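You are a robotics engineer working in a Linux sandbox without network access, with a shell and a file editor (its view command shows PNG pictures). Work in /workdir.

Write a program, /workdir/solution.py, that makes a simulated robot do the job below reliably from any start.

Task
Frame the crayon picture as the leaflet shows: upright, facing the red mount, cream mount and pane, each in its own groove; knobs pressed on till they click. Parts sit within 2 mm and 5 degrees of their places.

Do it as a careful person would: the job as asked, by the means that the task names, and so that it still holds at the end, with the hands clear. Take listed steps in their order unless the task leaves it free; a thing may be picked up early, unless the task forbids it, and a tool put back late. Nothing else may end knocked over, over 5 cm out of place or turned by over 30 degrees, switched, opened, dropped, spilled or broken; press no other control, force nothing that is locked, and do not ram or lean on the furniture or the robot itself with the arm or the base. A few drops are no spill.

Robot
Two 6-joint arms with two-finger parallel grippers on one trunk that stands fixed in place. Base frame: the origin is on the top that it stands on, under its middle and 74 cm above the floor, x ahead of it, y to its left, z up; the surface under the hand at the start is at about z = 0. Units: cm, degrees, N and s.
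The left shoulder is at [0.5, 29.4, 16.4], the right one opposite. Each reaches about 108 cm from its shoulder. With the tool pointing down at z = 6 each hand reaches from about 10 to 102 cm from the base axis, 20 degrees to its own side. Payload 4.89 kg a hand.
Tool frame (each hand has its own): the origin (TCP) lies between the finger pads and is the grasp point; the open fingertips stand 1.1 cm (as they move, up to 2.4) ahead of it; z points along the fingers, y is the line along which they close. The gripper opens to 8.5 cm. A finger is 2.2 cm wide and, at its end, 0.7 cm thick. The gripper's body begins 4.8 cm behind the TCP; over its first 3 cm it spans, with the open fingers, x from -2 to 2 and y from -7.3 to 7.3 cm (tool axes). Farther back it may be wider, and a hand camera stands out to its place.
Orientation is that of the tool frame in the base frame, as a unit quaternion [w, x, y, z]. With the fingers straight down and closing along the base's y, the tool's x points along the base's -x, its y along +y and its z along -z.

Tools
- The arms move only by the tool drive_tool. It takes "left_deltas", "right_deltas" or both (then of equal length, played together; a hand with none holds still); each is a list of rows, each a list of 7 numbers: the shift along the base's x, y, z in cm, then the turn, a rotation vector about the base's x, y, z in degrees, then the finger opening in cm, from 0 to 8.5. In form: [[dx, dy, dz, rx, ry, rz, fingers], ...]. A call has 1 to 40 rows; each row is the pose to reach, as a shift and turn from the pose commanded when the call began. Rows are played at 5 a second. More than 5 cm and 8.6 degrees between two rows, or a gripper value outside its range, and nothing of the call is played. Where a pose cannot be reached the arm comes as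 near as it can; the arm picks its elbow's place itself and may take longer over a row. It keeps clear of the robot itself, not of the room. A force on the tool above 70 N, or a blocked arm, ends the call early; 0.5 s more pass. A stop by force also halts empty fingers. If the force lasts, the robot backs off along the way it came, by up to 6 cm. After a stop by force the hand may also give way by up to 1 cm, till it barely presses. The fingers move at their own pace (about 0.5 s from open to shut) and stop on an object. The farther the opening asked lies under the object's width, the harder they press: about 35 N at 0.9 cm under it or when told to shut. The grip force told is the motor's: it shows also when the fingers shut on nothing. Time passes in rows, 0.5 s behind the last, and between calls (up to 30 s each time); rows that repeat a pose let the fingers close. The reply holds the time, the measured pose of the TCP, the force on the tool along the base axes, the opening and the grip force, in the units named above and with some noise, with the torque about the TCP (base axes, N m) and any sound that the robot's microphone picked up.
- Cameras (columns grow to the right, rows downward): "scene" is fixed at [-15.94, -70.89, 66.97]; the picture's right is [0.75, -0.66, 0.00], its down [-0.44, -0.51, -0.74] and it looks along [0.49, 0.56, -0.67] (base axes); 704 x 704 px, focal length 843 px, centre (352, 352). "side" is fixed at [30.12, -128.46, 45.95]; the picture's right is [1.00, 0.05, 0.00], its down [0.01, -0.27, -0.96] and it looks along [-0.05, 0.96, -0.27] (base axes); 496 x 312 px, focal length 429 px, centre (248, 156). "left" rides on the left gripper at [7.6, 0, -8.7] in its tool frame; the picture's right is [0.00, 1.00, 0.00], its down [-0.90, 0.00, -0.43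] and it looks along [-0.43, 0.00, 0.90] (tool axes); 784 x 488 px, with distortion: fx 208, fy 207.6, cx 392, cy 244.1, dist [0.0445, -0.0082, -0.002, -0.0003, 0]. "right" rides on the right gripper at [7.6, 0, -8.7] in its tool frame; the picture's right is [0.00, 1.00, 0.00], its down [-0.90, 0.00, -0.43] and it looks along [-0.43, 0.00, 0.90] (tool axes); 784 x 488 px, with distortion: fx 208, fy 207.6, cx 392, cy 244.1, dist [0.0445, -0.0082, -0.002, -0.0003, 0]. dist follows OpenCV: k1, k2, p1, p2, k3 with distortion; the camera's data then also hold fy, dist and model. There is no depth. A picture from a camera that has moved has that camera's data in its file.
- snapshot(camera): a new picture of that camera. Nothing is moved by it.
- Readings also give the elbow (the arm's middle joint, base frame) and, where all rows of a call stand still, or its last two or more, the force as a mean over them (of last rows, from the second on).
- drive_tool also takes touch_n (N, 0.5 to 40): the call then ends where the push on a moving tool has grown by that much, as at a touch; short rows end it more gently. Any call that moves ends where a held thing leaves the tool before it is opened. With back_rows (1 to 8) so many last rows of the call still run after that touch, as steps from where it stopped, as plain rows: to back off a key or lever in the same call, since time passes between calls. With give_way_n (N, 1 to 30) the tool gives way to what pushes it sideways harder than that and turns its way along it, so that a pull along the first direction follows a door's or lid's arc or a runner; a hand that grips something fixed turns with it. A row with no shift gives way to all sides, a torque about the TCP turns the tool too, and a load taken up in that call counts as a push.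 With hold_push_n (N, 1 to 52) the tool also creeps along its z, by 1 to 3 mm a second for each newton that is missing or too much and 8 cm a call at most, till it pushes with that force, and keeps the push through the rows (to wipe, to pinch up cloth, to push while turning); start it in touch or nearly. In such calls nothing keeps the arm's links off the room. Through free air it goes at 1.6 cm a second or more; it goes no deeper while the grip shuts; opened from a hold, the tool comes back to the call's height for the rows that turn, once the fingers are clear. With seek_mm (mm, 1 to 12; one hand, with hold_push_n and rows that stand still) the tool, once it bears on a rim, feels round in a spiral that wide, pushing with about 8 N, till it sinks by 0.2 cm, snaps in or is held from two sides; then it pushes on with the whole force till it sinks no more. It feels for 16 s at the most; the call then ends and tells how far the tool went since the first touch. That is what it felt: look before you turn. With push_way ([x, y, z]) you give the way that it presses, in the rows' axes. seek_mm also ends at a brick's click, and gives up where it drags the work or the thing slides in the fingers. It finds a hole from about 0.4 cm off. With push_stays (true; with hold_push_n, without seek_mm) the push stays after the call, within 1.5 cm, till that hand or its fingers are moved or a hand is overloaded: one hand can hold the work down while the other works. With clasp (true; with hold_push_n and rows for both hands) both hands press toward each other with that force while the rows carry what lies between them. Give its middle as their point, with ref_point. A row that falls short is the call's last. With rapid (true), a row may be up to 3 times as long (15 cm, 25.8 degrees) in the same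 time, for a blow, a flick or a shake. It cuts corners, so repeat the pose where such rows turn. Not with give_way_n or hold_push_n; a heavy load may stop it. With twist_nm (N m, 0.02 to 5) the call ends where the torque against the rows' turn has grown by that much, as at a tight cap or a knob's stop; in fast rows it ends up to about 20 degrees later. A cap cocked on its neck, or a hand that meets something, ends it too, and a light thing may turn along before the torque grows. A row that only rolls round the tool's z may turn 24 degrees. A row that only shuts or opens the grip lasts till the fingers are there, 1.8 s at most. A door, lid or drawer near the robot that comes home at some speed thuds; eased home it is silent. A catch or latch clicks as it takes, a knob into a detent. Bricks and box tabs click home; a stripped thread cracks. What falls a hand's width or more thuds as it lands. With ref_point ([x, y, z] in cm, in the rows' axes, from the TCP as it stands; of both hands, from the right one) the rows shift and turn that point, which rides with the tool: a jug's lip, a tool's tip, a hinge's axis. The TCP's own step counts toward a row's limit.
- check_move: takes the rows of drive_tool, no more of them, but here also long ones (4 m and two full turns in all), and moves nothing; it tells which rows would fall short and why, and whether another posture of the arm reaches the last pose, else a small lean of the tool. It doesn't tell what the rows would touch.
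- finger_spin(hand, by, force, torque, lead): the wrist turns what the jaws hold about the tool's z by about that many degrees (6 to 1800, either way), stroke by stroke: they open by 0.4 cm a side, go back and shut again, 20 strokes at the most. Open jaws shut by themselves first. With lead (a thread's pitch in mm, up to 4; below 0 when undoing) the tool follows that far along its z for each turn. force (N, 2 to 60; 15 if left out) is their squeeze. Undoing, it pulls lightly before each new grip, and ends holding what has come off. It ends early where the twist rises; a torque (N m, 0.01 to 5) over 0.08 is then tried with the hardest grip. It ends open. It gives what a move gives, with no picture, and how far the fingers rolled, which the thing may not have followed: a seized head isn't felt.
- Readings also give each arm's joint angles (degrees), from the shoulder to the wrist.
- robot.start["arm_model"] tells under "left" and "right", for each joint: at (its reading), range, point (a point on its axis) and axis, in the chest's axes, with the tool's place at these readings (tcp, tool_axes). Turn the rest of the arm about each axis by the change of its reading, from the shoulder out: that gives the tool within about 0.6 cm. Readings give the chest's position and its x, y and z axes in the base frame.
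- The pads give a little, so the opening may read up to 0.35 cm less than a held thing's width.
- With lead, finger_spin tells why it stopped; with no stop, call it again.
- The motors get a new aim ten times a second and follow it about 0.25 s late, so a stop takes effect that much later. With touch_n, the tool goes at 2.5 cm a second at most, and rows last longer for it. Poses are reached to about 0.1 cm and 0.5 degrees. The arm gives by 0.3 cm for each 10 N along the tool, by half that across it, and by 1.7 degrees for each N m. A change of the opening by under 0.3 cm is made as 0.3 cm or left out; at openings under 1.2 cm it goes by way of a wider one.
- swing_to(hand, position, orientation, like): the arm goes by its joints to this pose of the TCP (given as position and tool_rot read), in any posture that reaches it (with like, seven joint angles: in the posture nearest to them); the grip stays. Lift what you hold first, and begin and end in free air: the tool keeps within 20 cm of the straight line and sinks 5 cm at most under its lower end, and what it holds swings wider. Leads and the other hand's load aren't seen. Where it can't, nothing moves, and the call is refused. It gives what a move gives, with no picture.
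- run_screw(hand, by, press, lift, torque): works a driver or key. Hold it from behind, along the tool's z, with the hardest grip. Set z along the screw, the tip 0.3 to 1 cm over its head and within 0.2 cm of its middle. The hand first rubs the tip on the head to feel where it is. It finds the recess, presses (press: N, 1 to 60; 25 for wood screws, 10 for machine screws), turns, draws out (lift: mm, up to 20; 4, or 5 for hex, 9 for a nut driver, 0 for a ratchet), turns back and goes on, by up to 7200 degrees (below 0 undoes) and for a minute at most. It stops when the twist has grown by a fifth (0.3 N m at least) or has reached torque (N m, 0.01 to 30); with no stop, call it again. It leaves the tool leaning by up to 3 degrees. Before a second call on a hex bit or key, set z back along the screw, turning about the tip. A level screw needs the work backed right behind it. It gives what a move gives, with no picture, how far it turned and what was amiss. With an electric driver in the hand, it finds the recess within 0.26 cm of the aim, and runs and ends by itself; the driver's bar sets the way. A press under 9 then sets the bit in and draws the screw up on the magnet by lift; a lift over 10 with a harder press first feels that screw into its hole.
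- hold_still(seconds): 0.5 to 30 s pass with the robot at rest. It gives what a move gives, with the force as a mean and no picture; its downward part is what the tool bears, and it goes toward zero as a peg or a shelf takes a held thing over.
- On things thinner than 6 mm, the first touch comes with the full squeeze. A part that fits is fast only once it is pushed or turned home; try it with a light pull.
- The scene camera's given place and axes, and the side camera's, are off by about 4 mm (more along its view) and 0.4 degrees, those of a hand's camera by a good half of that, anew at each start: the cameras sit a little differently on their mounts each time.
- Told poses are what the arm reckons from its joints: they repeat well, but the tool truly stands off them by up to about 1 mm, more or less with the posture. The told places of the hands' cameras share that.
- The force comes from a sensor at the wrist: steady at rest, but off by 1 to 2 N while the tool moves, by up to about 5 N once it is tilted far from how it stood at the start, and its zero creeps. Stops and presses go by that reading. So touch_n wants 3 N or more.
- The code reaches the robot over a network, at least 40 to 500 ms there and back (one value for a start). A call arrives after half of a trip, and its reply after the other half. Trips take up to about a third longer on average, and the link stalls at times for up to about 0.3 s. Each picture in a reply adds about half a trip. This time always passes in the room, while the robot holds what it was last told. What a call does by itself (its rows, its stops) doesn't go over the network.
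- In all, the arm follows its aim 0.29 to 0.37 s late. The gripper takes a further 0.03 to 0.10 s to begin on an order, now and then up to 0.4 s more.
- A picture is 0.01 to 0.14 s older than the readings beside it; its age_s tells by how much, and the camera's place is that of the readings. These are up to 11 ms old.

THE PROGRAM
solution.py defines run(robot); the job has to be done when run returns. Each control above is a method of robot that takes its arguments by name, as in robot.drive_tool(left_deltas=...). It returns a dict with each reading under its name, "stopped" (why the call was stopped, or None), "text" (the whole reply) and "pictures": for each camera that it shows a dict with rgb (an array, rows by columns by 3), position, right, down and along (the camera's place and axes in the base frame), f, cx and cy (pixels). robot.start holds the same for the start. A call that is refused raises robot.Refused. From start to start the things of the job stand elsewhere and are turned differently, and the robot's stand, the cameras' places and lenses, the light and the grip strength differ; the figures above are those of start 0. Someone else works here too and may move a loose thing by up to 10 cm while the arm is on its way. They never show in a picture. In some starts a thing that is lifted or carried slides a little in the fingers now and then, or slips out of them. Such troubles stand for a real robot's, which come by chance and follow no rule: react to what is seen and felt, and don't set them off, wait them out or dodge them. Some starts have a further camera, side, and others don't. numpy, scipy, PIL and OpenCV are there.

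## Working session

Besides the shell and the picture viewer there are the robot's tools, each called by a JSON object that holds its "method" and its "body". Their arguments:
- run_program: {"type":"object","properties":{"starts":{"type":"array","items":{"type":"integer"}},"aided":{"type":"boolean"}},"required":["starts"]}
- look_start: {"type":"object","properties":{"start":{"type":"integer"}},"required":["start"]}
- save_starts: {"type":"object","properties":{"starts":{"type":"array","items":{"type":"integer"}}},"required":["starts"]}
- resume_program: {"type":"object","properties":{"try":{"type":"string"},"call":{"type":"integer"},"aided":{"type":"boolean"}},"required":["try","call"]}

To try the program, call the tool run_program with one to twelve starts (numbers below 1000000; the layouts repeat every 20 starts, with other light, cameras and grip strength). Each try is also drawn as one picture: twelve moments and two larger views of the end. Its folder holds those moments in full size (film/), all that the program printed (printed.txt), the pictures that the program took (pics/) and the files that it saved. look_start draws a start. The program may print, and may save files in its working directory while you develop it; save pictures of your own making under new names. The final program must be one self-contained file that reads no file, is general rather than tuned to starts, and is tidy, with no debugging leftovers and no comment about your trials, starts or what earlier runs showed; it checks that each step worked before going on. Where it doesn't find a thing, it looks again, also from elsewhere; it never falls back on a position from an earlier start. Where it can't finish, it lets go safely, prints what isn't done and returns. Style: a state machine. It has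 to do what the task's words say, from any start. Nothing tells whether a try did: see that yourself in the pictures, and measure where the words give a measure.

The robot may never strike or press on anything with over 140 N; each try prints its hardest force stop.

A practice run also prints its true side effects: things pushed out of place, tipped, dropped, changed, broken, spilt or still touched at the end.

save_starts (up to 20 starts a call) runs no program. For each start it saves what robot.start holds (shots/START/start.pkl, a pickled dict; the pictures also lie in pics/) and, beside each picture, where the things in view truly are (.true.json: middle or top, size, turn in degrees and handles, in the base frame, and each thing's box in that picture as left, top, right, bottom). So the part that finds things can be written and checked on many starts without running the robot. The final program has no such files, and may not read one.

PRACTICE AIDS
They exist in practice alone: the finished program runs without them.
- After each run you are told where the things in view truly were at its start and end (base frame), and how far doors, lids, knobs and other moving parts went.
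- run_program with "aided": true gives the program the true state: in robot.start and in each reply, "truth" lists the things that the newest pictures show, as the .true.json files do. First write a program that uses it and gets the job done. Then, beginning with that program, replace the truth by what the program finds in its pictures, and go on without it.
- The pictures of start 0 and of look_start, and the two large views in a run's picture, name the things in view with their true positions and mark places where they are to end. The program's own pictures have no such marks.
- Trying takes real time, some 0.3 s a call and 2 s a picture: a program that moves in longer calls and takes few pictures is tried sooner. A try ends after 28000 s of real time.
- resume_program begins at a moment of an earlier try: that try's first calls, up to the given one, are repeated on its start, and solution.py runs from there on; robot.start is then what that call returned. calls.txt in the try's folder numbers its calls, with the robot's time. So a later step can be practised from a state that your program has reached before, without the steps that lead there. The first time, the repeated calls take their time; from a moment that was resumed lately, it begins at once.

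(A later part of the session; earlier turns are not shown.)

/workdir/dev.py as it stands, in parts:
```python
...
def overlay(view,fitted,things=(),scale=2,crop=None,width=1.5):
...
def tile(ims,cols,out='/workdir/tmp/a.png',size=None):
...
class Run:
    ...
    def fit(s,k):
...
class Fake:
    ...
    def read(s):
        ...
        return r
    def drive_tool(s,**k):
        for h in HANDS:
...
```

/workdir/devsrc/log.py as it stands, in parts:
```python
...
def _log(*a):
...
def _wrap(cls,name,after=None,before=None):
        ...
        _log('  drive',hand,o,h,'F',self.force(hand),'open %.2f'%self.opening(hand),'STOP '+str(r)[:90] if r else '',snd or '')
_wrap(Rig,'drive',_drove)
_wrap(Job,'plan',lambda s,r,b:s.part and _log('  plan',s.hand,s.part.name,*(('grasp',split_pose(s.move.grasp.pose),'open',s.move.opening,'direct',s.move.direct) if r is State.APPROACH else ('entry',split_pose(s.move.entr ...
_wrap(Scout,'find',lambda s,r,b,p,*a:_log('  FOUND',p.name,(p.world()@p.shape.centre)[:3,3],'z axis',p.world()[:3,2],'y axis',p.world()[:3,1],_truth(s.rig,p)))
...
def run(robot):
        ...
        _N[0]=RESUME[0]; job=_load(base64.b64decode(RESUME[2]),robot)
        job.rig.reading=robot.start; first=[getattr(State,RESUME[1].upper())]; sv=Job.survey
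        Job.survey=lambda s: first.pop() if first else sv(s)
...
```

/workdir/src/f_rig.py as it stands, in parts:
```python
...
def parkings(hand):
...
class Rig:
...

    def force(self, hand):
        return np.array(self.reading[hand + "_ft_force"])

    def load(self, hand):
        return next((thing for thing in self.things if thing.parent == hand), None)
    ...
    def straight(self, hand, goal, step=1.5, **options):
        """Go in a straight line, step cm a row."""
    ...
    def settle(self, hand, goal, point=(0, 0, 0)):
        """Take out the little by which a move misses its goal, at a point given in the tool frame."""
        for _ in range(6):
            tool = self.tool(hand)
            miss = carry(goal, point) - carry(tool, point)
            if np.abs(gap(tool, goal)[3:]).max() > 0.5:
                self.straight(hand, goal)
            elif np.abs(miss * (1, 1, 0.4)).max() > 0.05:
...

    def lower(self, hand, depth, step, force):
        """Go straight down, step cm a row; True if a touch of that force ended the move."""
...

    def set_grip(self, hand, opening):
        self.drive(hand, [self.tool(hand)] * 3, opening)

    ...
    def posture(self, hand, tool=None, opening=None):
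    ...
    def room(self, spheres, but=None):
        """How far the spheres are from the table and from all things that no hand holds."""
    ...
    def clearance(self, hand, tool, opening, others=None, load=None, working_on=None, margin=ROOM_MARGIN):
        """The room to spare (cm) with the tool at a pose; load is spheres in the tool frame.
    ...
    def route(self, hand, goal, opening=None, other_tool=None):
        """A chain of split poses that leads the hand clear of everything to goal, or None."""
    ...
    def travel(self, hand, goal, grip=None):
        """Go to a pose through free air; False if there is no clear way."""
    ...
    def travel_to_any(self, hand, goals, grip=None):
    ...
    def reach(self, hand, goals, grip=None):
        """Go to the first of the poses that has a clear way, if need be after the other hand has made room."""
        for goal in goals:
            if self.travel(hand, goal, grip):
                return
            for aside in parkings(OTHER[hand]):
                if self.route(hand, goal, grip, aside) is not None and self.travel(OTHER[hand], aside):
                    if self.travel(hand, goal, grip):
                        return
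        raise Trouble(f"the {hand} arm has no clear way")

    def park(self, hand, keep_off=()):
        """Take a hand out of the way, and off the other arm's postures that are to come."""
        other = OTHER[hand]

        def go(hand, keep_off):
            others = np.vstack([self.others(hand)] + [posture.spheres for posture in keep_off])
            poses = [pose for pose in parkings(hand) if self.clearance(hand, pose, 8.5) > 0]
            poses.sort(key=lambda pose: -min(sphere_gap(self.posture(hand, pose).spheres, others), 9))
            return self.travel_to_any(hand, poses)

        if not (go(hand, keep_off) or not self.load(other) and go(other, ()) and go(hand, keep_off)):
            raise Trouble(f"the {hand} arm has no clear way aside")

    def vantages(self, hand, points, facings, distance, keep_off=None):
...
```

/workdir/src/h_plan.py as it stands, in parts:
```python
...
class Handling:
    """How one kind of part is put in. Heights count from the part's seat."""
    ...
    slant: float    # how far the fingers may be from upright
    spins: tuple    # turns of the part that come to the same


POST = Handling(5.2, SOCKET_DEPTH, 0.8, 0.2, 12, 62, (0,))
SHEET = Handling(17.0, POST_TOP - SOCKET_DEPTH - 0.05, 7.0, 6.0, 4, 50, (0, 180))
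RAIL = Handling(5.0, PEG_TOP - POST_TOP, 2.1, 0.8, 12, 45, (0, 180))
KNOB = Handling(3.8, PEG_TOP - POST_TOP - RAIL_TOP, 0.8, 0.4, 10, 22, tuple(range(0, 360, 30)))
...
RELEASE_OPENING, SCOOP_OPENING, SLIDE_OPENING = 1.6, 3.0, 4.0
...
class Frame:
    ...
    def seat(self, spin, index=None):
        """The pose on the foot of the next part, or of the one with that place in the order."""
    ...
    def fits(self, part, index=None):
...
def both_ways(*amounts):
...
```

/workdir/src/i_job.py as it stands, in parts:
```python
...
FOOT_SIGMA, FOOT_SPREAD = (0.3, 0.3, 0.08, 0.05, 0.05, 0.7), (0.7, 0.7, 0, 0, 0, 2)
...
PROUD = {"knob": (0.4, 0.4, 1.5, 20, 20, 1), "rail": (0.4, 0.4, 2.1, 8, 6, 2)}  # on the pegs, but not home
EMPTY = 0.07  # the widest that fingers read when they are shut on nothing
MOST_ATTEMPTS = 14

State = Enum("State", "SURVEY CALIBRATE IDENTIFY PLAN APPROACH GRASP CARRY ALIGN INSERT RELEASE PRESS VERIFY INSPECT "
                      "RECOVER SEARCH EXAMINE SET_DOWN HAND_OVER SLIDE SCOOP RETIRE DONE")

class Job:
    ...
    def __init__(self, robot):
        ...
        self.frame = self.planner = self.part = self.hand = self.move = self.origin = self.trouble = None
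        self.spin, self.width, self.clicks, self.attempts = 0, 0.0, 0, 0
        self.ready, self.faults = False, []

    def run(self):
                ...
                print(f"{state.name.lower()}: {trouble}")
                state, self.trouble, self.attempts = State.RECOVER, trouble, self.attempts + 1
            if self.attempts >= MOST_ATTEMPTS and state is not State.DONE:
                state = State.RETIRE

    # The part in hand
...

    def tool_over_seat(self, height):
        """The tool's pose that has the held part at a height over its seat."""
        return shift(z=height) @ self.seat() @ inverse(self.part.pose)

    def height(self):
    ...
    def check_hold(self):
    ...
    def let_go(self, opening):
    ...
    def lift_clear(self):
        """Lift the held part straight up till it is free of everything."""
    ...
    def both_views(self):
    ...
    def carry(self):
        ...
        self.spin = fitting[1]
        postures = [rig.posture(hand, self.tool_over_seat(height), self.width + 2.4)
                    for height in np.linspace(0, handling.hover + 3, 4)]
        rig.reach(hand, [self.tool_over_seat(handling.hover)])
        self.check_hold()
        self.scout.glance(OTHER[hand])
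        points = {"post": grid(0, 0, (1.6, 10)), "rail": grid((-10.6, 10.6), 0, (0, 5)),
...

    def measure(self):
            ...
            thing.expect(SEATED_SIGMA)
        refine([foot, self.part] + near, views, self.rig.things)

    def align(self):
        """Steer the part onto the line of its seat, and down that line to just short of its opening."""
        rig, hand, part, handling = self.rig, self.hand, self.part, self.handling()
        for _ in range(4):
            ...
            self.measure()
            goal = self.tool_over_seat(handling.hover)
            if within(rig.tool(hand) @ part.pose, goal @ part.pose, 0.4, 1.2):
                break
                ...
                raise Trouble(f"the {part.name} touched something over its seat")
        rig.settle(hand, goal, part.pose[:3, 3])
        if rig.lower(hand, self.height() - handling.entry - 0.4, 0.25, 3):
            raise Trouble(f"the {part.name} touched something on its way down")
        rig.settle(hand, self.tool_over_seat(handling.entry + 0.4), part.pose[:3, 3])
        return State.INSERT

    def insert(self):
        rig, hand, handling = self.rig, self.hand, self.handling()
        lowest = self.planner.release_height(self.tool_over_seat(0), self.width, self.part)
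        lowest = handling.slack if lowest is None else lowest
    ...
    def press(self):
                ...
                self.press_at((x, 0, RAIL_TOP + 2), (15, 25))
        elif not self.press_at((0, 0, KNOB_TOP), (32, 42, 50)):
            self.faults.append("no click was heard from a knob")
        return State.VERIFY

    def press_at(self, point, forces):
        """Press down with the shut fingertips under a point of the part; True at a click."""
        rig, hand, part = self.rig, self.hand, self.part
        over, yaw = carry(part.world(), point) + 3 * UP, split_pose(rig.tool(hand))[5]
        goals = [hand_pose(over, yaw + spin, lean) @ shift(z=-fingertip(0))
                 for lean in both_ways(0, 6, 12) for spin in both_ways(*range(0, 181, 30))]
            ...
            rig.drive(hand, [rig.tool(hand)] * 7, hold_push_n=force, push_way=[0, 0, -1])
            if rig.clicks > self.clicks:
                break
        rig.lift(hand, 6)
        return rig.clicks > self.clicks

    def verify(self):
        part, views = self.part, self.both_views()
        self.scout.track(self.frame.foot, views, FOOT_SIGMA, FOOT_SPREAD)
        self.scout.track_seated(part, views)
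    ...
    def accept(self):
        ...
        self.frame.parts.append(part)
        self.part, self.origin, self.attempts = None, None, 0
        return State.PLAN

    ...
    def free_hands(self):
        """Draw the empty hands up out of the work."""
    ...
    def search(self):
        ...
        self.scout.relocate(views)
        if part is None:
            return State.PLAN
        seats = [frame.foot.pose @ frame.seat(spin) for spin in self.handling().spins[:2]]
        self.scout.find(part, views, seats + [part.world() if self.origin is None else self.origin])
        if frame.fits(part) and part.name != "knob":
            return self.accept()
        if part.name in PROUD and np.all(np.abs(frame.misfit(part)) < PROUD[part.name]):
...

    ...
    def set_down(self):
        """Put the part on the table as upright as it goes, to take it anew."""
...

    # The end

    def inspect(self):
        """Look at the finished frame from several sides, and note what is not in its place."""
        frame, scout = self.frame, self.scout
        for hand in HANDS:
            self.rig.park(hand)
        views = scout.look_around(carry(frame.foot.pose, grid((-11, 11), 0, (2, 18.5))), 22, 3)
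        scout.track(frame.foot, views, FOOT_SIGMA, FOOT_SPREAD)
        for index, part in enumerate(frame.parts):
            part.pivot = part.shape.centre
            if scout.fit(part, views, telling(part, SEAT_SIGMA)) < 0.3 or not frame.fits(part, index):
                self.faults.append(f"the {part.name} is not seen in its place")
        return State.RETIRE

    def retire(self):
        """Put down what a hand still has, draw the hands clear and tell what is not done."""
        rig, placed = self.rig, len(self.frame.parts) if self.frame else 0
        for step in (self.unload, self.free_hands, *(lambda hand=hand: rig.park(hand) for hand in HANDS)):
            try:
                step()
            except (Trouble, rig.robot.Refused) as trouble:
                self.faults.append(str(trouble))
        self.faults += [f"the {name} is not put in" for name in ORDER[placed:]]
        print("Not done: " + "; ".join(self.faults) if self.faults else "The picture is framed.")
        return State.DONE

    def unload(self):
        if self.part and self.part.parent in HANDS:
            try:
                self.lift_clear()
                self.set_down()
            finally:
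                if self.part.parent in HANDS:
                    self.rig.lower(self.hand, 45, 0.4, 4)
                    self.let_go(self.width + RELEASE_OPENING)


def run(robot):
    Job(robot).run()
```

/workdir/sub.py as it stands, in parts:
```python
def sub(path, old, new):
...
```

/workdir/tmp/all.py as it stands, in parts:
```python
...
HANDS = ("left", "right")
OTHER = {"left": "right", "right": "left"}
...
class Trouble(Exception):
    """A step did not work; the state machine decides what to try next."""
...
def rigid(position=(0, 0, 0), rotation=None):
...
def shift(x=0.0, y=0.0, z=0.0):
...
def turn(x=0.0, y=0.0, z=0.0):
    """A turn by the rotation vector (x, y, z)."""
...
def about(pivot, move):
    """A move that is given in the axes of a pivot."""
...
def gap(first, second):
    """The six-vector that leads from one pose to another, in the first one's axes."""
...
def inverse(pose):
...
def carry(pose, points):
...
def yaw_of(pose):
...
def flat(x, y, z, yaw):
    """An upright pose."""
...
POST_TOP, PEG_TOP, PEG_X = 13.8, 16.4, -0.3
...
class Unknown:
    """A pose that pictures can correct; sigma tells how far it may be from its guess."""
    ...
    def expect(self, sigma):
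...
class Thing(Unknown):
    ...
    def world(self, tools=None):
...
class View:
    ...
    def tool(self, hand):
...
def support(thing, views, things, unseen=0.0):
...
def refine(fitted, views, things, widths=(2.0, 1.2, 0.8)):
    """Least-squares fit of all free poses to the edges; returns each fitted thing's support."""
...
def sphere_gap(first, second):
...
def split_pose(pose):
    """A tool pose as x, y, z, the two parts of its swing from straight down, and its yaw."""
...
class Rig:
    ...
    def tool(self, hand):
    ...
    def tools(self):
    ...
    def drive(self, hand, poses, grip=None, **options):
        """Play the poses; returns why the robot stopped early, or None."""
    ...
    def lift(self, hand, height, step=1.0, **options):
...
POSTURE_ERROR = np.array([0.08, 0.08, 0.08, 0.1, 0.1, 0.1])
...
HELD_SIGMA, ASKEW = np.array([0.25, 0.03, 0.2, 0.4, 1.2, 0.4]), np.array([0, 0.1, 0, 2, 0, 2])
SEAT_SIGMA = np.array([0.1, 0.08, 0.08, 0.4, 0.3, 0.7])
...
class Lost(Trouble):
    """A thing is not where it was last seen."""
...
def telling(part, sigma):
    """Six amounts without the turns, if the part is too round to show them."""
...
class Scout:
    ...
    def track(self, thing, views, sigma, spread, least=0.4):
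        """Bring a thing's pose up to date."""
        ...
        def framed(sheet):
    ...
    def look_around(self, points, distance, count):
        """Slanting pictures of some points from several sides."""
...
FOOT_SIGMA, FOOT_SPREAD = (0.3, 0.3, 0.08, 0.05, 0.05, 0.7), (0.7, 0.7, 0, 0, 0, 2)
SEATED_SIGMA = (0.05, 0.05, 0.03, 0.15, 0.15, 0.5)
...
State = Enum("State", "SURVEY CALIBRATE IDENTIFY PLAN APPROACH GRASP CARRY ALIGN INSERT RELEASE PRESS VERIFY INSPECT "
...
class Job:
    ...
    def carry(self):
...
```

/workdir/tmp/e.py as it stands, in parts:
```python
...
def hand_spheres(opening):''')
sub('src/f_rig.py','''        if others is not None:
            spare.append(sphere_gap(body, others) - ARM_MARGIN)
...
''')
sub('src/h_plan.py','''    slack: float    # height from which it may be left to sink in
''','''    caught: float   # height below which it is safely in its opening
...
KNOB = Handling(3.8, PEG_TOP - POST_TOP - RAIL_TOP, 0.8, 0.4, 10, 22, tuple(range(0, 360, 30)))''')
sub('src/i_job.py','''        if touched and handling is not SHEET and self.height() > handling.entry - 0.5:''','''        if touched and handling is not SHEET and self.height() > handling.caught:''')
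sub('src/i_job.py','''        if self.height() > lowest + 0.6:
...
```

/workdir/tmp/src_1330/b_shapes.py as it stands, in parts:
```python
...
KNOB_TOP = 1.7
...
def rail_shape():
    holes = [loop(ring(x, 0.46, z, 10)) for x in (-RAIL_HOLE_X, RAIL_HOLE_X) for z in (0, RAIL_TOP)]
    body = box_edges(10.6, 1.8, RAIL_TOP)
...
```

```bash
cd /workdir && cat > tmp/r2.py <<'E'
exec(open('/workdir/dev.py').read())
def pegs(V,T):
    rail=[t for t in T if t.name=='rail'][0]; W=rail.world({h:V[0].tool(h) for h in HANDS}); 
    return np.array([carry(inverse(W)@p.world(),(PEG_X,0,PEG_TOP)) for p in T if p.name=='post']).ravel()
for run,k in (('028_start128',222),('031_start128',0),('031_start128',1)):
    R=Run(run)
    for label,use,offs in (('both',(0,1),0),('own',(0,),0),('helper',(1,),0),('both+own free',(0,1),1)):
        V,T,Fi=R.fit(k)
        V[1].offset=Unknown(np.eye(4)); V[1].offset.expect(2*POSTURE_ERROR)
        if offs: V[0].offset.expect((0,0,0,0.2,0.2,0))
        Fi[0].expect(FOOT_SIGMA); Fi[1].expect(HELD_SIGMA)
        for t in Fi[2:]: t.expect(SEATED_SIGMA)
        s=refine(Fi,[V[i] for i in use],T,(3,2,1.2,0.8))
        print(run,k,label,np.round(s,2),'pegs',pegs(V,T),'foot',Fi[0].pose[:3,3],'off',gap(np.eye(4),V[1].offset.pose),gap(np.eye(4),V[0].offset.pose)[3:])
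    print('tool',V[0].tools[V[0].hand][:3,3],split_pose(V[0].tools[V[0].hand]))
R=Run('028_start128'); V,T,Fi=R.fit(222)
tile([overlay(V[0],Fi,T,3,(240,0,560,300)),overlay(V[1],Fi,T,3,'auto')],2,size=(800,800))
E
./py tmp/r2.py
```

```text
028_start128 222 both [0.82 0.78 0.8  0.72] pegs [ 9.149  0.079 -2.417 -9.368  0.288 -2.317] foot [31.067  6.79  -0.051] off [ 0.049  0.069 -0.028  0.004  0.111 -0.018] [0. 0. 0.]
028_start128 222 own [0.52 0.73 0.   0.  ] pegs [ 9.16   0.191 -2.29  -9.381  0.293 -2.332] foot [31.009  6.817 -0.008] off [0. 0. 0. 0. 0. 0.] [0. 0. 0.]
028_start128 222 helper [0.9  0.86 0.8  0.72] pegs [ 9.124  0.023 -2.461 -9.428  0.131 -2.42 ] foot [31.113  6.701 -0.023] off [ 0.003  0.034 -0.057  0.056  0.058 -0.057] [0. 0. 0.]
028_start128 222 both+own free [0.82 0.78 0.8  0.72] pegs [ 9.142  0.063 -2.426 -9.378  0.272 -2.331] foot [31.078  6.772 -0.051] off [ 0.044  0.063 -0.024  0.01   0.105 -0.041] [ 0.05   0.001 -0.   ]
tool [31.3   6.73 21.88] [31.3    6.73  21.88   0.013  0.189 45.075]
031_start128 0 both [0.77 0.76 0.78 0.72] pegs [ 9.286 -0.237 -0.394 -9.258 -0.044 -0.284] foot [31.242  6.644 -0.049] off [-0.007  0.004  0.008  0.051 -0.063 -0.08 ] [0. 0. 0.]
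031_start128 0 own [0.53 0.7  0.   0.  ] pegs [ 9.289 -0.286 -0.257 -9.266 -0.063 -0.209] foot [31.246  6.617  0.009] off [0. 0. 0. 0. 0. 0.] [0. 0. 0.]
031_start128 0 helper [0.91 0.84 0.78 0.72] pegs [ 9.268 -0.143 -0.361 -9.286 -0.078 -0.328] foot [31.204  6.669 -0.038] off [-0.027  0.005 -0.043  0.029 -0.001 -0.051] [0. 0. 0.]
031_start128 0 both+own free [0.77 0.77 0.79 0.73] pegs [ 9.281 -0.213 -0.389 -9.258 -0.02  -0.259] foot [31.216  6.665 -0.042] off [-0.005  0.007 -0.011  0.036 -0.035 -0.071] [-0.11  -0.057  0.   ]
tool [31.11  6.73 19.82] [31.11   6.73  19.82   0.009  0.204 45.075]
031_start128 1 both [0.77 0.77 0.77 0.73] pegs [ 9.238 -0.206 -0.027 -9.252 -0.037  0.1  ] foot [31.222  6.646 -0.025] off [ 0.009  0.006 -0.002  0.061 -0.085 -0.085] [0. 0. 0.]
031_start128 1 own [0.59 0.71 0.   0.  ] pegs [ 9.24  -0.229  0.085 -9.246 -0.05   0.176] foot [31.226  6.632  0.034] off [0. 0. 0. 0. 0. 0.] [0. 0. 0.]
031_start128 1 helper [0.9  0.84 0.77 0.73] pegs [ 9.245 -0.158 -0.024 -9.252  0.     0.104] foot [31.185  6.682 -0.031] off [-0.004  0.01  -0.033  0.038 -0.015 -0.042] [0. 0. 0.]
031_start128 1 both+own free [0.78 0.77 0.77 0.73] pegs [ 9.24  -0.178 -0.022 -9.247 -0.011  0.125] foot [31.199  6.67  -0.017] off [ 0.008  0.013 -0.02   0.048 -0.058 -0.071] [-0.115 -0.061 -0.   ]
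tool [31.1   6.74 19.46] [31.1    6.74  19.46   0.015  0.198 45.066]
```

View /workdir/tmp/a.png

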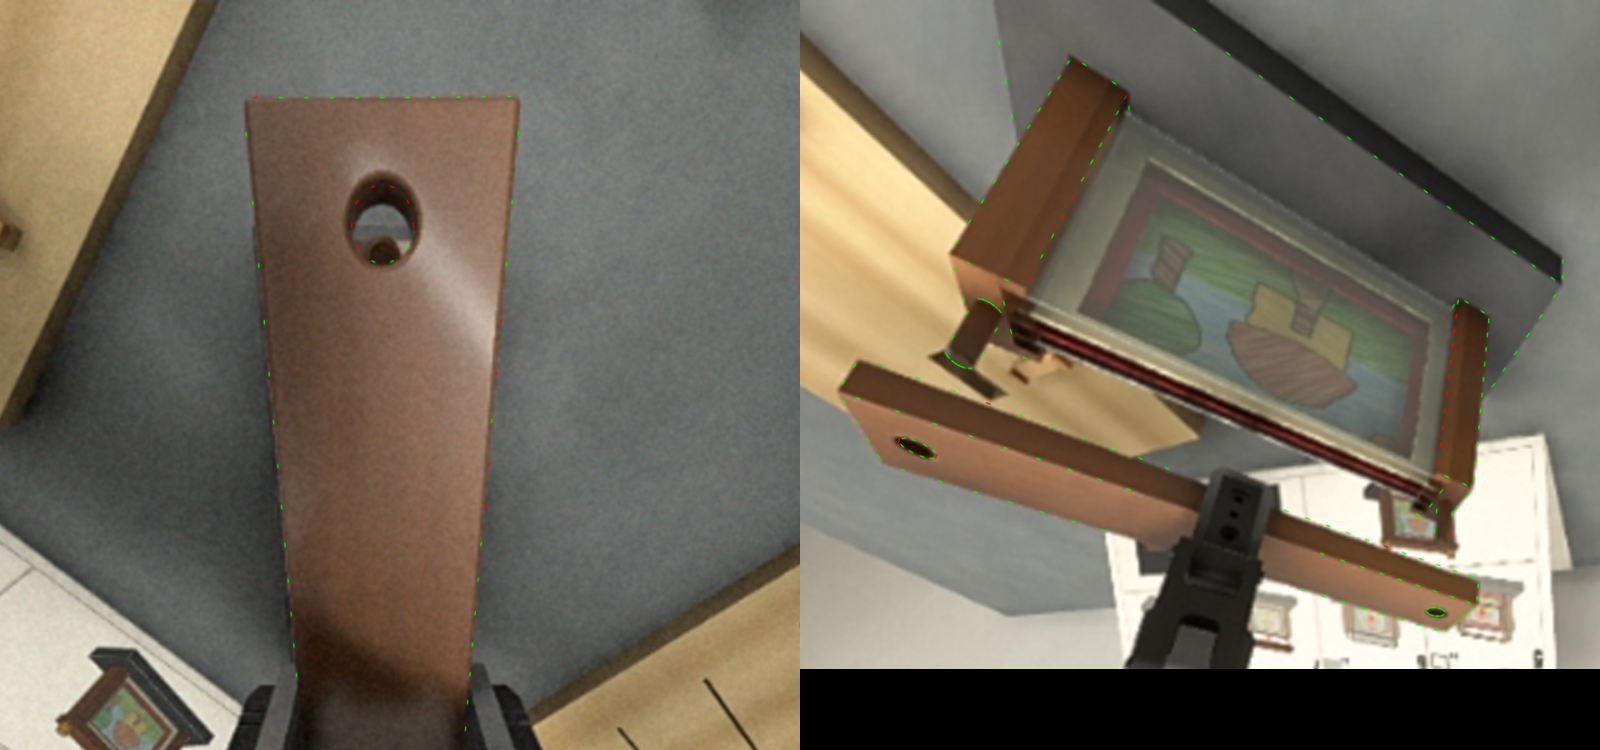

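```bash
cd /workdir && cat > devsrc/x4.py <<'E'
def _ins(self):
    rig,hand=self.rig,self.hand
    rig.lift(hand,1.5)
    t0=rig.tool(hand); out=[]
    for a in [0.1]*8+[-0.1]*10+[0.2]*4+[-0.2]*4:
        t=rig.tool(hand)
        rig.drive(hand,[about(rigid(t[:3,3]),turn(z=a))@t])
        out.append(round(float(yaw_of(rig.tool(hand)@inverse(t0))),2))
    print(out)
    return State.DONE
Job.insert=_ins
E
python3 build.py log x4 @028_start128:231:insert; grep -h -A2 "INSERT rail" runs/02[5-8]*/log.txt | grep "touch_n': 12" | sed 's/  */ /g' | cut -c1-130 | head -40
```

```text
resume 231 insert
2449 lines
 633.5 drive right {'touch_n': 12} rel [-0.02 -0.01 1.75 -0.4 -0.17 0.19] F [ 0.2 -0.1 -0.3] open 3.60 
 635.6 drive right {'touch_n': 12} rel [-0.01 0.03 0.33 -0.4 -0.17 0.19] F [ 0.5 -0.2 -0.1] open 3.60 
 727.6 drive right {'touch_n': 12} rel [ 0.06 0.03 1.74 0.34 -0.28 -0.01] F [ 0.3 0.2 -0.2] open 3.61 
 729.7 drive right {'touch_n': 12} rel [ 0.05 0.03 0.37 0.34 -0.28 -0.01] F [ 0.3 0.3 -0.1] open 3.61 
 592.0 drive right {'touch_n': 12} rel [-0.03 -0.03 1.82 0.27 -0.25 -0.24] F [-0.9 0. -0.4] open 3.60 
 594.3 drive right {'touch_n': 12} rel [-0.01 -0.03 0.27 0.27 -0.25 -0.24] F [-0.7 0.3 -0.3] open 3.60 
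 609.6 drive right {'touch_n': 12} rel [-0.01 0.01 1.81 -0.34 0.12 -0.07] F [ 0. -1. 0.2] open 3.60 
 611.8 drive right {'touch_n': 12} rel [-0.03 0.03 0.24 -0.34 0.12 -0.07] F [ 0. -1.2 0.1] open 3.60 
 656.6 drive right {'touch_n': 12} rel [-0.01 0.01 1.82 -0.04 -0.14 -0.45] F [ 0.3 0.6 -1.4] open 3.58 
 659.0 drive right {'touch_n': 12} rel [ 0. -0.01 0.31 -0.15 -0.19 -0.45] F [-0.6 0.3 -0.7] open 3.58 
 600.7 drive right {'touch_n': 12} rel [ 0.02 -0. 1.94 0.23 -0.59 0.19] F [0.3 0.5 2.6] open 3.60 
 602.8 drive right {'touch_n': 12} rel [-0.03 -0.04 1.21 -0. -0.24 0.19] F [ 0.2 0.2 -2.5] open 3.60 STOP stopped in row 6 (right 
 686.1 drive right {'touch_n': 12} rel [ 0.05 0.01 1.81 0.05 -0.01 -0.15] F [ 0.9 0.6 -0.8] open 3.60 
 688.5 drive right {'touch_n': 12} rel [ 0.05 0.01 0.29 0.05 -0.01 -0.15] F [ 0.7 0.4 -1.1] open 3.60 
 887.4 drive left {'touch_n': 12} rel [ 0.03 -0. 1.84 -0.17 0.33 -0.29] F [-0.7 -0.8 -1.7] open 3.60 
 889.8 drive left {'touch_n': 12} rel [ 0.01 -0.03 0.32 -0.17 0.33 -0.29] F [-0.5 -0.6 -1.1] open 3.60 
1087.3 drive left {'touch_n': 12} rel [-0. -0. 1.82 0.44 0. -0.25] F [-0.7 -0.9 -0.3] open 3.60 
1089.7 drive left {'touch_n': 12} rel [ 0.01 -0.04 0.32 0.44 0. -0.25] F [-0.8 -0.5 -0.6] open 3.60 
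1277.2 drive left {'touch_n': 12} rel [-0.01 0.03 1.83 0.2 -0.11 -0.45] F [-0.6 -1. -2.2] open 3.60 
1279.5 drive left {'touch_n': 12} rel [-0.03 0.01 0.3 0.2 -0.11 -0.45] F [-0.1 -1. -1.3] open 3.60 
```

{"method": "resume_program", "body": {"try": "028_start128", "call": 231, "aided": true}}

```text
start 128: the program ran to its end; ended at 633 s after 27 calls; force stops 0; side effects: frame rail is still touched; picture: runs/032_start128/film.png
truly, at the start (base frame, cm): slate frame foot middle [31.2, 6.7, 1.3], turned 45.0 degrees; grooved frame post middle [34.5, -22.3, 8.8], turned -85.0 degrees; grooved frame post middle [35.2, -29.8, 8.8], turned -85.0 degrees; frame top rail middle [27.9, -16.0, 3.3], turned 5.0 degrees; mounted crayon picture middle [25.3, 38.3, 6.7], turned -95.0 degrees; red window mount middle [37.8, 37.3, 6.6], turned -95.0 degrees; cream window mount middle [19.2, 38.7, 6.6], turned -95.0 degrees; acrylic pane middle [31.5, 37.8, 6.6], turned -95.0 degrees; brass frame knob middle [22.6, -23.5, 2.7], turned -85.0 degrees; brass frame knob middle [23.3, -31.0, 2.7], turned -85.0 degrees; picture frame leaflet middle [57.5, -5.2, 13.3], turned -91.0 degrees; sheet board middle [29.4, 37.9, 0.9], turned -95.0 degrees
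truly, at the end (base frame, cm): slate frame foot middle [31.2, 6.7, 1.3], turned 45.0 degrees; grooved frame post middle [37.6, 13.0, 9.4], turned -135.0 degrees; grooved frame post middle [24.9, 0.3, 9.4], turned 45.0 degrees; frame top rail middle [31.1, 6.8, 20.4], turned 45.0 degrees; mounted crayon picture middle [31.9, 5.9, 8.7], turned -135.0 degrees; red window mount middle [31.5, 6.4, 8.7], turned -135.0 degrees; cream window mount middle [31.0, 6.9, 8.7], turned -135.0 degrees; acrylic pane middle [30.5, 7.5, 8.7], turned -135.0 degrees; brass frame knob middle [22.6, -23.5, 2.7], turned -85.0 degrees; brass frame knob middle [23.3, -31.0, 2.7], turned -85.0 degrees; picture frame leaflet middle [57.5, -5.2, 13.3], turned -91.0 degrees; sheet board middle [29.3, 37.9, 0.9], turned -95.0 degrees; frame parts board middle [28.6, -23.9, 1.6], turned -85.0 degrees
[0.0, 0.0, 0.51, 0.51, 0.51, 0.51, 0.51, 1.02, 1.02, 0.41, 0.41, 0.41, 0.41, 0.41, 0.0, 0.0, 0.0, 0.0, 0.0, 0.0, 0.51, 0.51, 0.51, 0.51, -0.11, -0.11]
mounted 6 clicks 0
```

```bash
cd /workdir && cp -r src tmp/src_1530 && cat > tmp/e1.py <<'E'
import sys; sys.path.insert(0,'/workdir')
from sub import sub
sub('src/f_rig.py','''        for _ in range(6):
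            tool = self.tool(hand)
            miss = carry(goal, point) - carry(tool, point)
            if np.abs(gap(tool, goal)[3:]).max() > 0.5:
''','''        for roll_limit in (0.3, 0.3) + (0.5,) * 5:
            tool = self.tool(hand)
            miss = carry(goal, point) - carry(tool, point)
            if np.any(np.abs(gap(tool, goal)[3:]) > (0.5, 0.5, roll_limit)):
''')
sub('src/b_shapes.py','ring(x, 0.46, z, 10)','ring(x, 0.54, z, 10)')
sub('src/h_plan.py','''    spins: tuple    # turns of the part that come to the same
''','''    spins: tuple    # turns of the part that come to the same
    aside: float = 0.0  # how far beside its seat it is measured, so as not to hide it
''')
sub('src/h_plan.py','RAIL = Handling(5.0, PEG_TOP - POST_TOP, 2.1, 0.8, 12, 45, (0, 180))','RAIL = Handling(5.2, PEG_TOP - POST_TOP, 2.1, 0.8, 12, 45, (0, 180), 4.0)')
J='src/i_job.py'
sub(J,'''EMPTY = 0.07''','''DITHERS = ((0, 0, 0), (0, 0, 0), (0, 0.1, 0), (0, -0.1, 0), (0, 0, 0.6), (0, 0, -0.6), (0.1, 0, 0), (-0.1, 0, 0))
EMPTY = 0.07''')
sub(J,'''VERIFY INSPECT "
                      "RECOVER SEARCH EXAMINE SET_DOWN HAND_OVER SLIDE SCOOP RETIRE DONE")''','''VERIFY "
                      "RECOVER SEARCH EXAMINE SET_DOWN HAND_OVER SLIDE SCOOP UNLOAD INSPECT RETIRE DONE")
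ENDING = (State.UNLOAD, State.INSPECT, State.RETIRE, State.DONE)''')
sub(J,'''        self.spin, self.width, self.clicks, self.attempts = 0, 0.0, 0, 0
''','''        self.spin, self.aside, self.width, self.clicks, self.attempts, self.misses = 0, 0.0, 0.0, 0, 0, 0
''')
sub(J,'''                state, self.trouble, self.attempts = State.RECOVER, trouble, self.attempts + 1
            if self.attempts >= MOST_ATTEMPTS and state is not State.DONE:
                state = State.RETIRE
''','''                self.trouble, self.attempts = trouble, self.attempts + 1
                if state in ENDING:
                    self.faults.append(str(trouble))
                state = State(state.value + 1) if state in ENDING else State.RECOVER
            if self.attempts >= MOST_ATTEMPTS and state not in ENDING:
                state = State.UNLOAD
        self.faults += [f"the {name} is not put in" for name in ORDER[len(self.frame.parts) if self.frame else 0:]]
        print("Not done: " + "; ".join(self.faults) if self.faults else "The picture is framed.")
''')
sub(J,'''    def tool_over_seat(self, height):
        """The tool's pose that has the held part at a height over its seat."""
        return shift(z=height) @ self.seat() @ inverse(self.part.pose)
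''','''    def tool_over_seat(self, height, off=(0, 0, 0)):
        """The tool's pose that has the held part at a height over its seat, or off that by x, y and a turn."""
        return self.seat() @ flat(*off[:2], height, off[2]) @ inverse(self.part.pose)
''')
sub(J,'''        postures = [rig.posture(hand, self.tool_over_seat(height), self.width + 2.4)
                    for height in np.linspace(0, handling.hover + 3, 4)]
        rig.reach(hand, [self.tool_over_seat(handling.hover)])
        self.check_hold()
''','''        goals = [self.tool_over_seat(handling.hover, (0, aside, 0)) for aside in both_ways(0, handling.aside)[::-1]]
        rig.reach(hand, goals)
        self.check_hold()
        self.aside = gap(self.seat(), self.part.world(rig.tools()))[1] * (handling.aside > 0)
        tools = [self.tool_over_seat(height) for height in np.linspace(0, handling.hover + 3, 4)] + [rig.tool(hand)]
        postures = [rig.posture(hand, tool, self.width + 2.4) for tool in tools]
''')
sub(J,'''        refine([foot, self.part] + near, views, self.rig.things)
''','''        refine([foot, self.part] + near, views, self.rig.things)
        for thing in near[:2]:
            if support(thing, views, self.rig.things, unseen=1) < 0.4:
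                raise Lost(thing)
''')
sub(J,'''            goal = self.tool_over_seat(handling.hover)
            if within''','''            goal = self.tool_over_seat(handling.hover, (0, self.aside, 0))
            if within''')
sub(J,'''        rig.settle(hand, goal, part.pose[:3, 3])
        if rig.lower(hand, self.height() - handling.entry - 0.4, 0.25, 3):
            raise Trouble(f"the {part.name} touched something on its way down")
        rig.settle(hand, self.tool_over_seat(handling.entry + 0.4), part.pose[:3, 3])
        return State.INSERT

    def insert(self):
        rig, hand, handling = self.rig, self.hand, self.handling()
''','''        dither = DITHERS[self.misses % len(DITHERS)]
        if self.aside and rig.straight(hand, self.tool_over_seat(handling.hover, dither), 0.5, touch_n=4):
            raise Trouble(f"the {part.name} touched something over its seat")
        rig.settle(hand, self.tool_over_seat(handling.hover, dither), part.pose[:3, 3])
        if rig.lower(hand, self.height() - handling.entry - 0.4, 0.25, 3):
            raise Trouble(f"the {part.name} touched something on its way down")
        rig.settle(hand, self.tool_over_seat(handling.entry + 0.4, dither), part.pose[:3, 3])
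        return State.INSERT

    def meets_no_rim(self):
        """Feel the way into the opening in short steps, with less force than turns the part in the fingers."""
        rig, hand = self.rig, self.hand
        free = rig.resting_force(hand)
        for depth in (0.05, 0.2, 0.35, 0.5):
            rig.lower(hand, self.height() - self.handling().entry + depth, 0.08, 4)
            if rig.resting_force(hand)[2] - free[2] > 2.0:
                return False
        return True

    def insert(self):
        rig, hand, handling = self.rig, self.hand, self.handling()
        self.misses += 1
        if handling is RAIL and not self.meets_no_rim():
            rig.lift(hand, handling.hover - self.height(), 0.4)
            self.attempts += 1
            return State.CARRY
''')
sub(J,'''        elif not self.press_at((0, 0, KNOB_TOP), (32, 42, 50)):
            self.faults.append("no click was heard from a knob")
        return State.VERIFY

    def press_at(self, point, forces):
        """Press down with the shut fingertips under a point of the part; True at a click."""''','''        else:
            self.press_at((0, 0, KNOB_TOP), (32, 42, 50))
        return State.VERIFY

    def clicked(self):
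        return self.part.name == "knob" and self.rig.clicks > self.clicks

    def press_at(self, point, forces):
        """Press down with the shut fingertips under a point of the part, harder each time, till it clicks."""''')
sub(J,'''            if rig.clicks > self.clicks:
                break
        rig.lift(hand, 6)
        return rig.clicks > self.clicks

    def verify(self):
        part, views = self.part, self.both_views()
''','''            if self.clicked():
                break
        rig.lift(hand, 6)

    def verify(self):
        """A knob that has clicked is home; any other part has to be seen in its place."""
        if self.clicked():
            return self.accept()
        part, views = self.part, self.both_views()
''')
sub(J,'''        self.part, self.origin, self.attempts = None, None, 0
''','''        self.part, self.origin, self.attempts, self.misses = None, None, 0, 0
''')
sub(J,'''        if part is None:
            return State.PLAN
''','''        if part is None:
            return State.PLAN
        if self.clicked():
            part.pose, part.parent = frame.seat(0), frame.foot
            return self.accept()
''')
s=open(J).read()
a=s.index('    # The end'); b=s.index('def run(robot)')
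s=s[:a]+'''    # The end

    def unload(self):
        """Give up: put down what a hand still has."""
        if self.part and self.part.parent in HANDS:
            try:
                self.lift_clear()
                self.set_down()
            finally:
                if self.part.parent in HANDS:
                    self.rig.lower(self.hand, 45, 0.4, 4)
                    self.let_go(self.width + RELEASE_OPENING)
        return State.INSPECT

    def inspect(self):
        """Look at the frame from several sides, and note what is not in its place."""
        frame, scout = self.frame, self.scout
        self.free_hands()
        if not (frame and frame.parts):
            return State.RETIRE
        if self.rig.clicks < sum(part.name == "knob" for part in frame.parts):
            self.faults.append("no click was heard from a knob")
        for hand in HANDS:
            self.rig.park(hand)
        views = scout.look_around(carry(frame.foot.pose, grid((-11, 11), 0, (2, 18.5))), 22, 3)
        scout.track(frame.foot, views, FOOT_SIGMA, FOOT_SPREAD)
        for index, part in enumerate(frame.parts):
            part.pivot = part.shape.centre
            if scout.fit(part, views, telling(part, SEAT_SIGMA)) < 0.3 or not frame.fits(part, index):
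                self.faults.append(f"the {part.name} is not seen in its place")
        return State.RETIRE

    def retire(self):
        for hand in HANDS:
            self.rig.park(hand)
        return State.DONE


'''+s[b:]
open(J,'w').write(s)
sub('src/f_rig.py','''    def force(self, hand):
        return np.array(self.reading[hand + "_ft_force"])

''','')
sub('src/f_rig.py','''    def set_grip(self, hand, opening):''','''    def resting_force(self, hand):
        self.reading = self.robot.hold_still(seconds=0.6)
        return np.array(self.reading[hand + "_ft_force"])

    def set_grip(self, hand, opening):''')
E
python3 tmp/e1.py && grep -n "\.force(" src/*.py devsrc/log.py dev.py tmp/dry*.py; cat tmp/dry.py | head -60
```

```text
devsrc/log.py:69:        _log('  drive',hand,o,h,'F',self.force(hand),'open %.2f'%self.opening(hand),'STOP '+str(r)[:90] if r else '',snd or '')
from dev import *
import dev,sys,time
def layout(n,rng=None):
    s,T,V=load_start(n)
    foot=[t for t in T if t.name=='foot'][0]; leaf=[t for t in T if t.name=='leaflet']
    boards=[t for t in T if t.name=='board']; rail=[t for t in T if t.name=='rail'][0]; post=[t for t in T if t.name=='post'][0]
    pb=min([Thing('board',flat(*rail.pose[:2,3],0,yaw_of(rail.pose)+d)@shift(8)) for d in (90,-90)],key=lambda b:np.linalg.norm((b.pose-post.pose)[:2,3]))
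    sh=[t for t in T if t.name in SHEETS]; c=np.mean([t.pose[:3,3] for t in sh],0); cream=[t for t in sh if t.name=='cream mount'][0]
    sb=min([Thing('board',flat(c[0],c[1],0,yaw_of(sh[0].pose)+d)@shift(y=1.2)) for d in (0,180)],key=lambda b:min([np.linalg.norm((b.pose-x.pose)[:2,3]) for x in boards]+[9]))
    parts=[Thing(nm,p,pb) for nm,p in CRADLES]
    sheets=[Thing(t.name,inverse(sb.pose)@t.pose,sb) for t in T if t.name in SHEETS]
    return [foot]+leaf+[pb,sb]+parts+sheets
class DryRig(Rig):
    def look(s,hand):
        v=type('V',(),{})(); v.offset=Unknown(np.eye(4)); v.tools=s.tools(); v.tool=lambda h:v.tools[h]; return v
    def lower(s,hand,depth,step,force):
        Rig.lower(s,hand,depth,step,force); s.clicks+=force==5; return force==5
for nm in ('track','track_held','glance','track_seated','relocate','find'): setattr(Scout,nm,lambda *a,**k:None)
Scout.fit=lambda *a,**k:1
dev.refine=lambda *a,**k:[1]; dev.support=lambda *a,**k:1; dev.sky=lambda *a:1; dev.Rig=DryRig
Job.holds=lambda s,h,w:(s.rig.robot.O.__setitem__(h,w),s.rig.reading.__setitem__(h+'_grip_width',w),True)[2]
_dt=Fake.drive_tool
def dt(s,**k):
    O=dict(s.O); r=_dt(s,**k)
    for h in HANDS:
        if s.job.rig.load(h): s.O[h]=s.job.width
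    return s.read()
Fake.drive_tool=dt
def make(n):
    f=Fake(); job=Job(f); f.job=job; job.rig.things=layout(n); job.frame=Frame(job.rig.things[0]); job.planner=Planner(job.rig,job.frame); job.ready=True
    return job
def go(job,stop=lambda j,s:False,limit=3,state=State.PLAN):
    out=[]; bad=0
    while state is not State.DONE and not stop(job,state):
        try:
            nxt=getattr(job,state.name.lower())()
            if state is State.PLAN and nxt is State.APPROACH: out.append('%s:%s%s(%.0f)'%(job.part.name[:4],job.hand[0],'' if job.move.direct else '*',job.move.grasp.cost))
            elif nxt.name in ('SET_DOWN','HAND_OVER','SLIDE','SCOOP','PRY'): out.append(nxt.name)
            if state is State.CARRY and nxt is State.ALIGN and job.rig.tool(OTHER[job.hand])[2,3]>39: out.append('nohelper')
            state=nxt
            if len(out)>30: return out+['LOOP']
        except Trouble as e:
            return out+['!!%s %s'%(state.name,e)]
    return out
if __name__=='__main__':
    dev.print=lambda *a:None
    for n in map(int,sys.argv[1:]):
        t0=time.time(); job=make(n); print(n,' '.join(go(job)),'%.0fs'%(time.time()-t0),flush=True)
```

```bash
cd /workdir && cat > tmp/e2.py <<'E'
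import sys; sys.path.insert(0,'/workdir')
from sub import sub
J='src/i_job.py'
sub(J,'''        goals = [self.tool_over_seat(handling.hover, (0, aside, 0)) for aside in both_ways(0, handling.aside)[::-1]]
        rig.reach(hand, goals)
        self.check_hold()
        self.aside = gap(self.seat(), self.part.world(rig.tools()))[1] * (handling.aside > 0)
''','''        asides = both_ways(0, handling.aside)[::-1]
        self.aside = asides[rig.reach(hand, [self.tool_over_seat(handling.hover, (0, y, 0)) for y in asides])]
        self.check_hold()
''')
sub(J,'''            rig.lower(hand, self.height() - self.handling().entry + depth, 0.08, 4)
            if rig.resting_force(hand)[2] - free[2] > 2.0:
''','''            touched = rig.lower(hand, self.height() - self.handling().entry + depth, 0.08, 4)
            if touched or rig.resting_force(hand)[2] - free[2] > 2.0:
''')
sub('src/f_rig.py','''        """Go to the first of the poses that has a clear way, if need be after the other hand has made room."""
        for goal in goals:
            if self.travel(hand, goal, grip):
                return
            for aside in parkings(OTHER[hand]):
                if self.route(hand, goal, grip, aside) is not None and self.travel(OTHER[hand], aside):
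                    if self.travel(hand, goal, grip):
                        return
''','''        """Go to the first pose with a clear way, if need be after the other hand has made room; returns its index."""
        for index, goal in enumerate(goals):
            if self.travel(hand, goal, grip):
                return index
            for aside in parkings(OTHER[hand]):
                if self.route(hand, goal, grip, aside) is not None and self.travel(OTHER[hand], aside):
                    if self.travel(hand, goal, grip):
                        return index
''')
sub('src/f_rig.py','''        """Take a hand out of the way, and off the other arm's postures that are to come."""
        other = OTHER[hand]

        def go(hand, keep_off):
            others = np.vstack([self.others(hand)] + [posture.spheres for posture in keep_off])
            poses = [pose for pose in parkings(hand) if self.clearance(hand, pose, 8.5) > 0]
            poses.sort(key=lambda pose: -min(sphere_gap(self.posture(hand, pose).spheres, others), 9))
            return self.travel_to_any(hand, poses)

        if not (go(hand, keep_off) or not self.load(other) and go(other, ()) and go(hand, keep_off)):
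            raise Trouble(f"the {hand} arm has no clear way aside")
''','''        """Take a hand out of the way, and off the other arm's postures that are to come."""
        if self.step_aside(hand, keep_off):
            return
        if self.load(OTHER[hand]) or not (self.step_aside(OTHER[hand]) and self.step_aside(hand, keep_off)):
            raise Trouble(f"the {hand} arm has no clear way aside")

    def step_aside(self, hand, keep_off=()):
        others = np.vstack([self.others(hand)] + [posture.spheres for posture in keep_off])
        poses = [pose for pose in parkings(hand) if self.clearance(hand, pose, 8.5) > 0]
        poses.sort(key=lambda pose: -min(sphere_gap(self.posture(hand, pose).spheres, others), 9))
        return self.travel_to_any(hand, poses)
''')
sub('devsrc/log.py',"'F',self.force(hand)","'F',np.array(self.reading[hand+'_ft_force'])")
sub('devsrc/log.py',"_wrap(Rig,'drive',_drove)","_wrap(Rig,'drive',_drove)\n_wrap(Rig,'resting_force',lambda s,r,b,h:_log('  rest',r))")
sub('devsrc/log.py',"        job.rig.reading=robot.start;","        for k,v in vars(Job(robot)).items(): vars(job).setdefault(k,v)\n        job.rig.reading=robot.start;")
sub('dev.py',"    def drive_tool(s,**k):","    def hold_still(s,**k): return s.read()\n    def drive_tool(s,**k):")
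E
python3 tmp/e2.py && python3 build.py log @028_start128:223:carry
```

```text
resume 223 carry
2477 lines
```

{"method": "resume_program", "body": {"try": "028_start128", "call": 223, "aided": true}}

```text
start 128: the program ran to its end; ended at 807 s after 89 calls; force stops 0; side effects: none; picture: runs/033_start128/film.png
truly, at the start (base frame, cm): slate frame foot middle [31.2, 6.7, 1.3], turned 45.0 degrees; grooved frame post middle [34.5, -22.3, 8.8], turned -85.0 degrees; grooved frame post middle [35.2, -29.8, 8.8], turned -85.0 degrees; frame top rail middle [27.9, -16.0, 3.3], turned 5.0 degrees; mounted crayon picture middle [25.3, 38.3, 6.7], turned -95.0 degrees; red window mount middle [37.8, 37.3, 6.6], turned -95.0 degrees; cream window mount middle [19.2, 38.7, 6.6], turned -95.0 degrees; acrylic pane middle [31.5, 37.8, 6.6], turned -95.0 degrees; brass frame knob middle [22.6, -23.5, 2.7], turned -85.0 degrees; brass frame knob middle [23.3, -31.0, 2.7], turned -85.0 degrees; picture frame leaflet middle [57.5, -5.2, 13.3], turned -91.0 degrees; sheet board middle [29.4, 37.9, 0.9], turned -95.0 degrees
truly, at the end (base frame, cm): slate frame foot middle [31.2, 6.7, 1.3], turned 45.0 degrees; grooved frame post middle [37.6, 13.0, 9.4], turned -135.0 degrees; grooved frame post middle [24.9, 0.3, 9.4], turned 45.0 degrees; frame top rail middle [31.2, 6.7, 15.7], turned 45.0 degrees; mounted crayon picture middle [32.0, 6.0, 8.7], turned -135.0 degrees; red window mount middle [31.5, 6.5, 8.7], turned -135.0 degrees; cream window mount middle [31.0, 7.0, 8.7], turned -135.0 degrees; acrylic pane middle [30.5, 7.5, 8.7], turned -135.0 degrees; brass frame knob middle [37.8, 13.2, 17.3], turned -15.0 degrees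; brass frame knob middle [24.6, 0.1, 17.3], turned -105.0 degrees; sheet board middle [29.3, 37.9, 0.9], turned -95.0 degrees; picture frame leaflet middle [57.5, -5.2, 13.3], turned -91.0 degrees; frame parts board middle [28.6, -23.9, 1.6], turned -85.0 degrees
The picture is framed.
mounted 9 clicks 2
```

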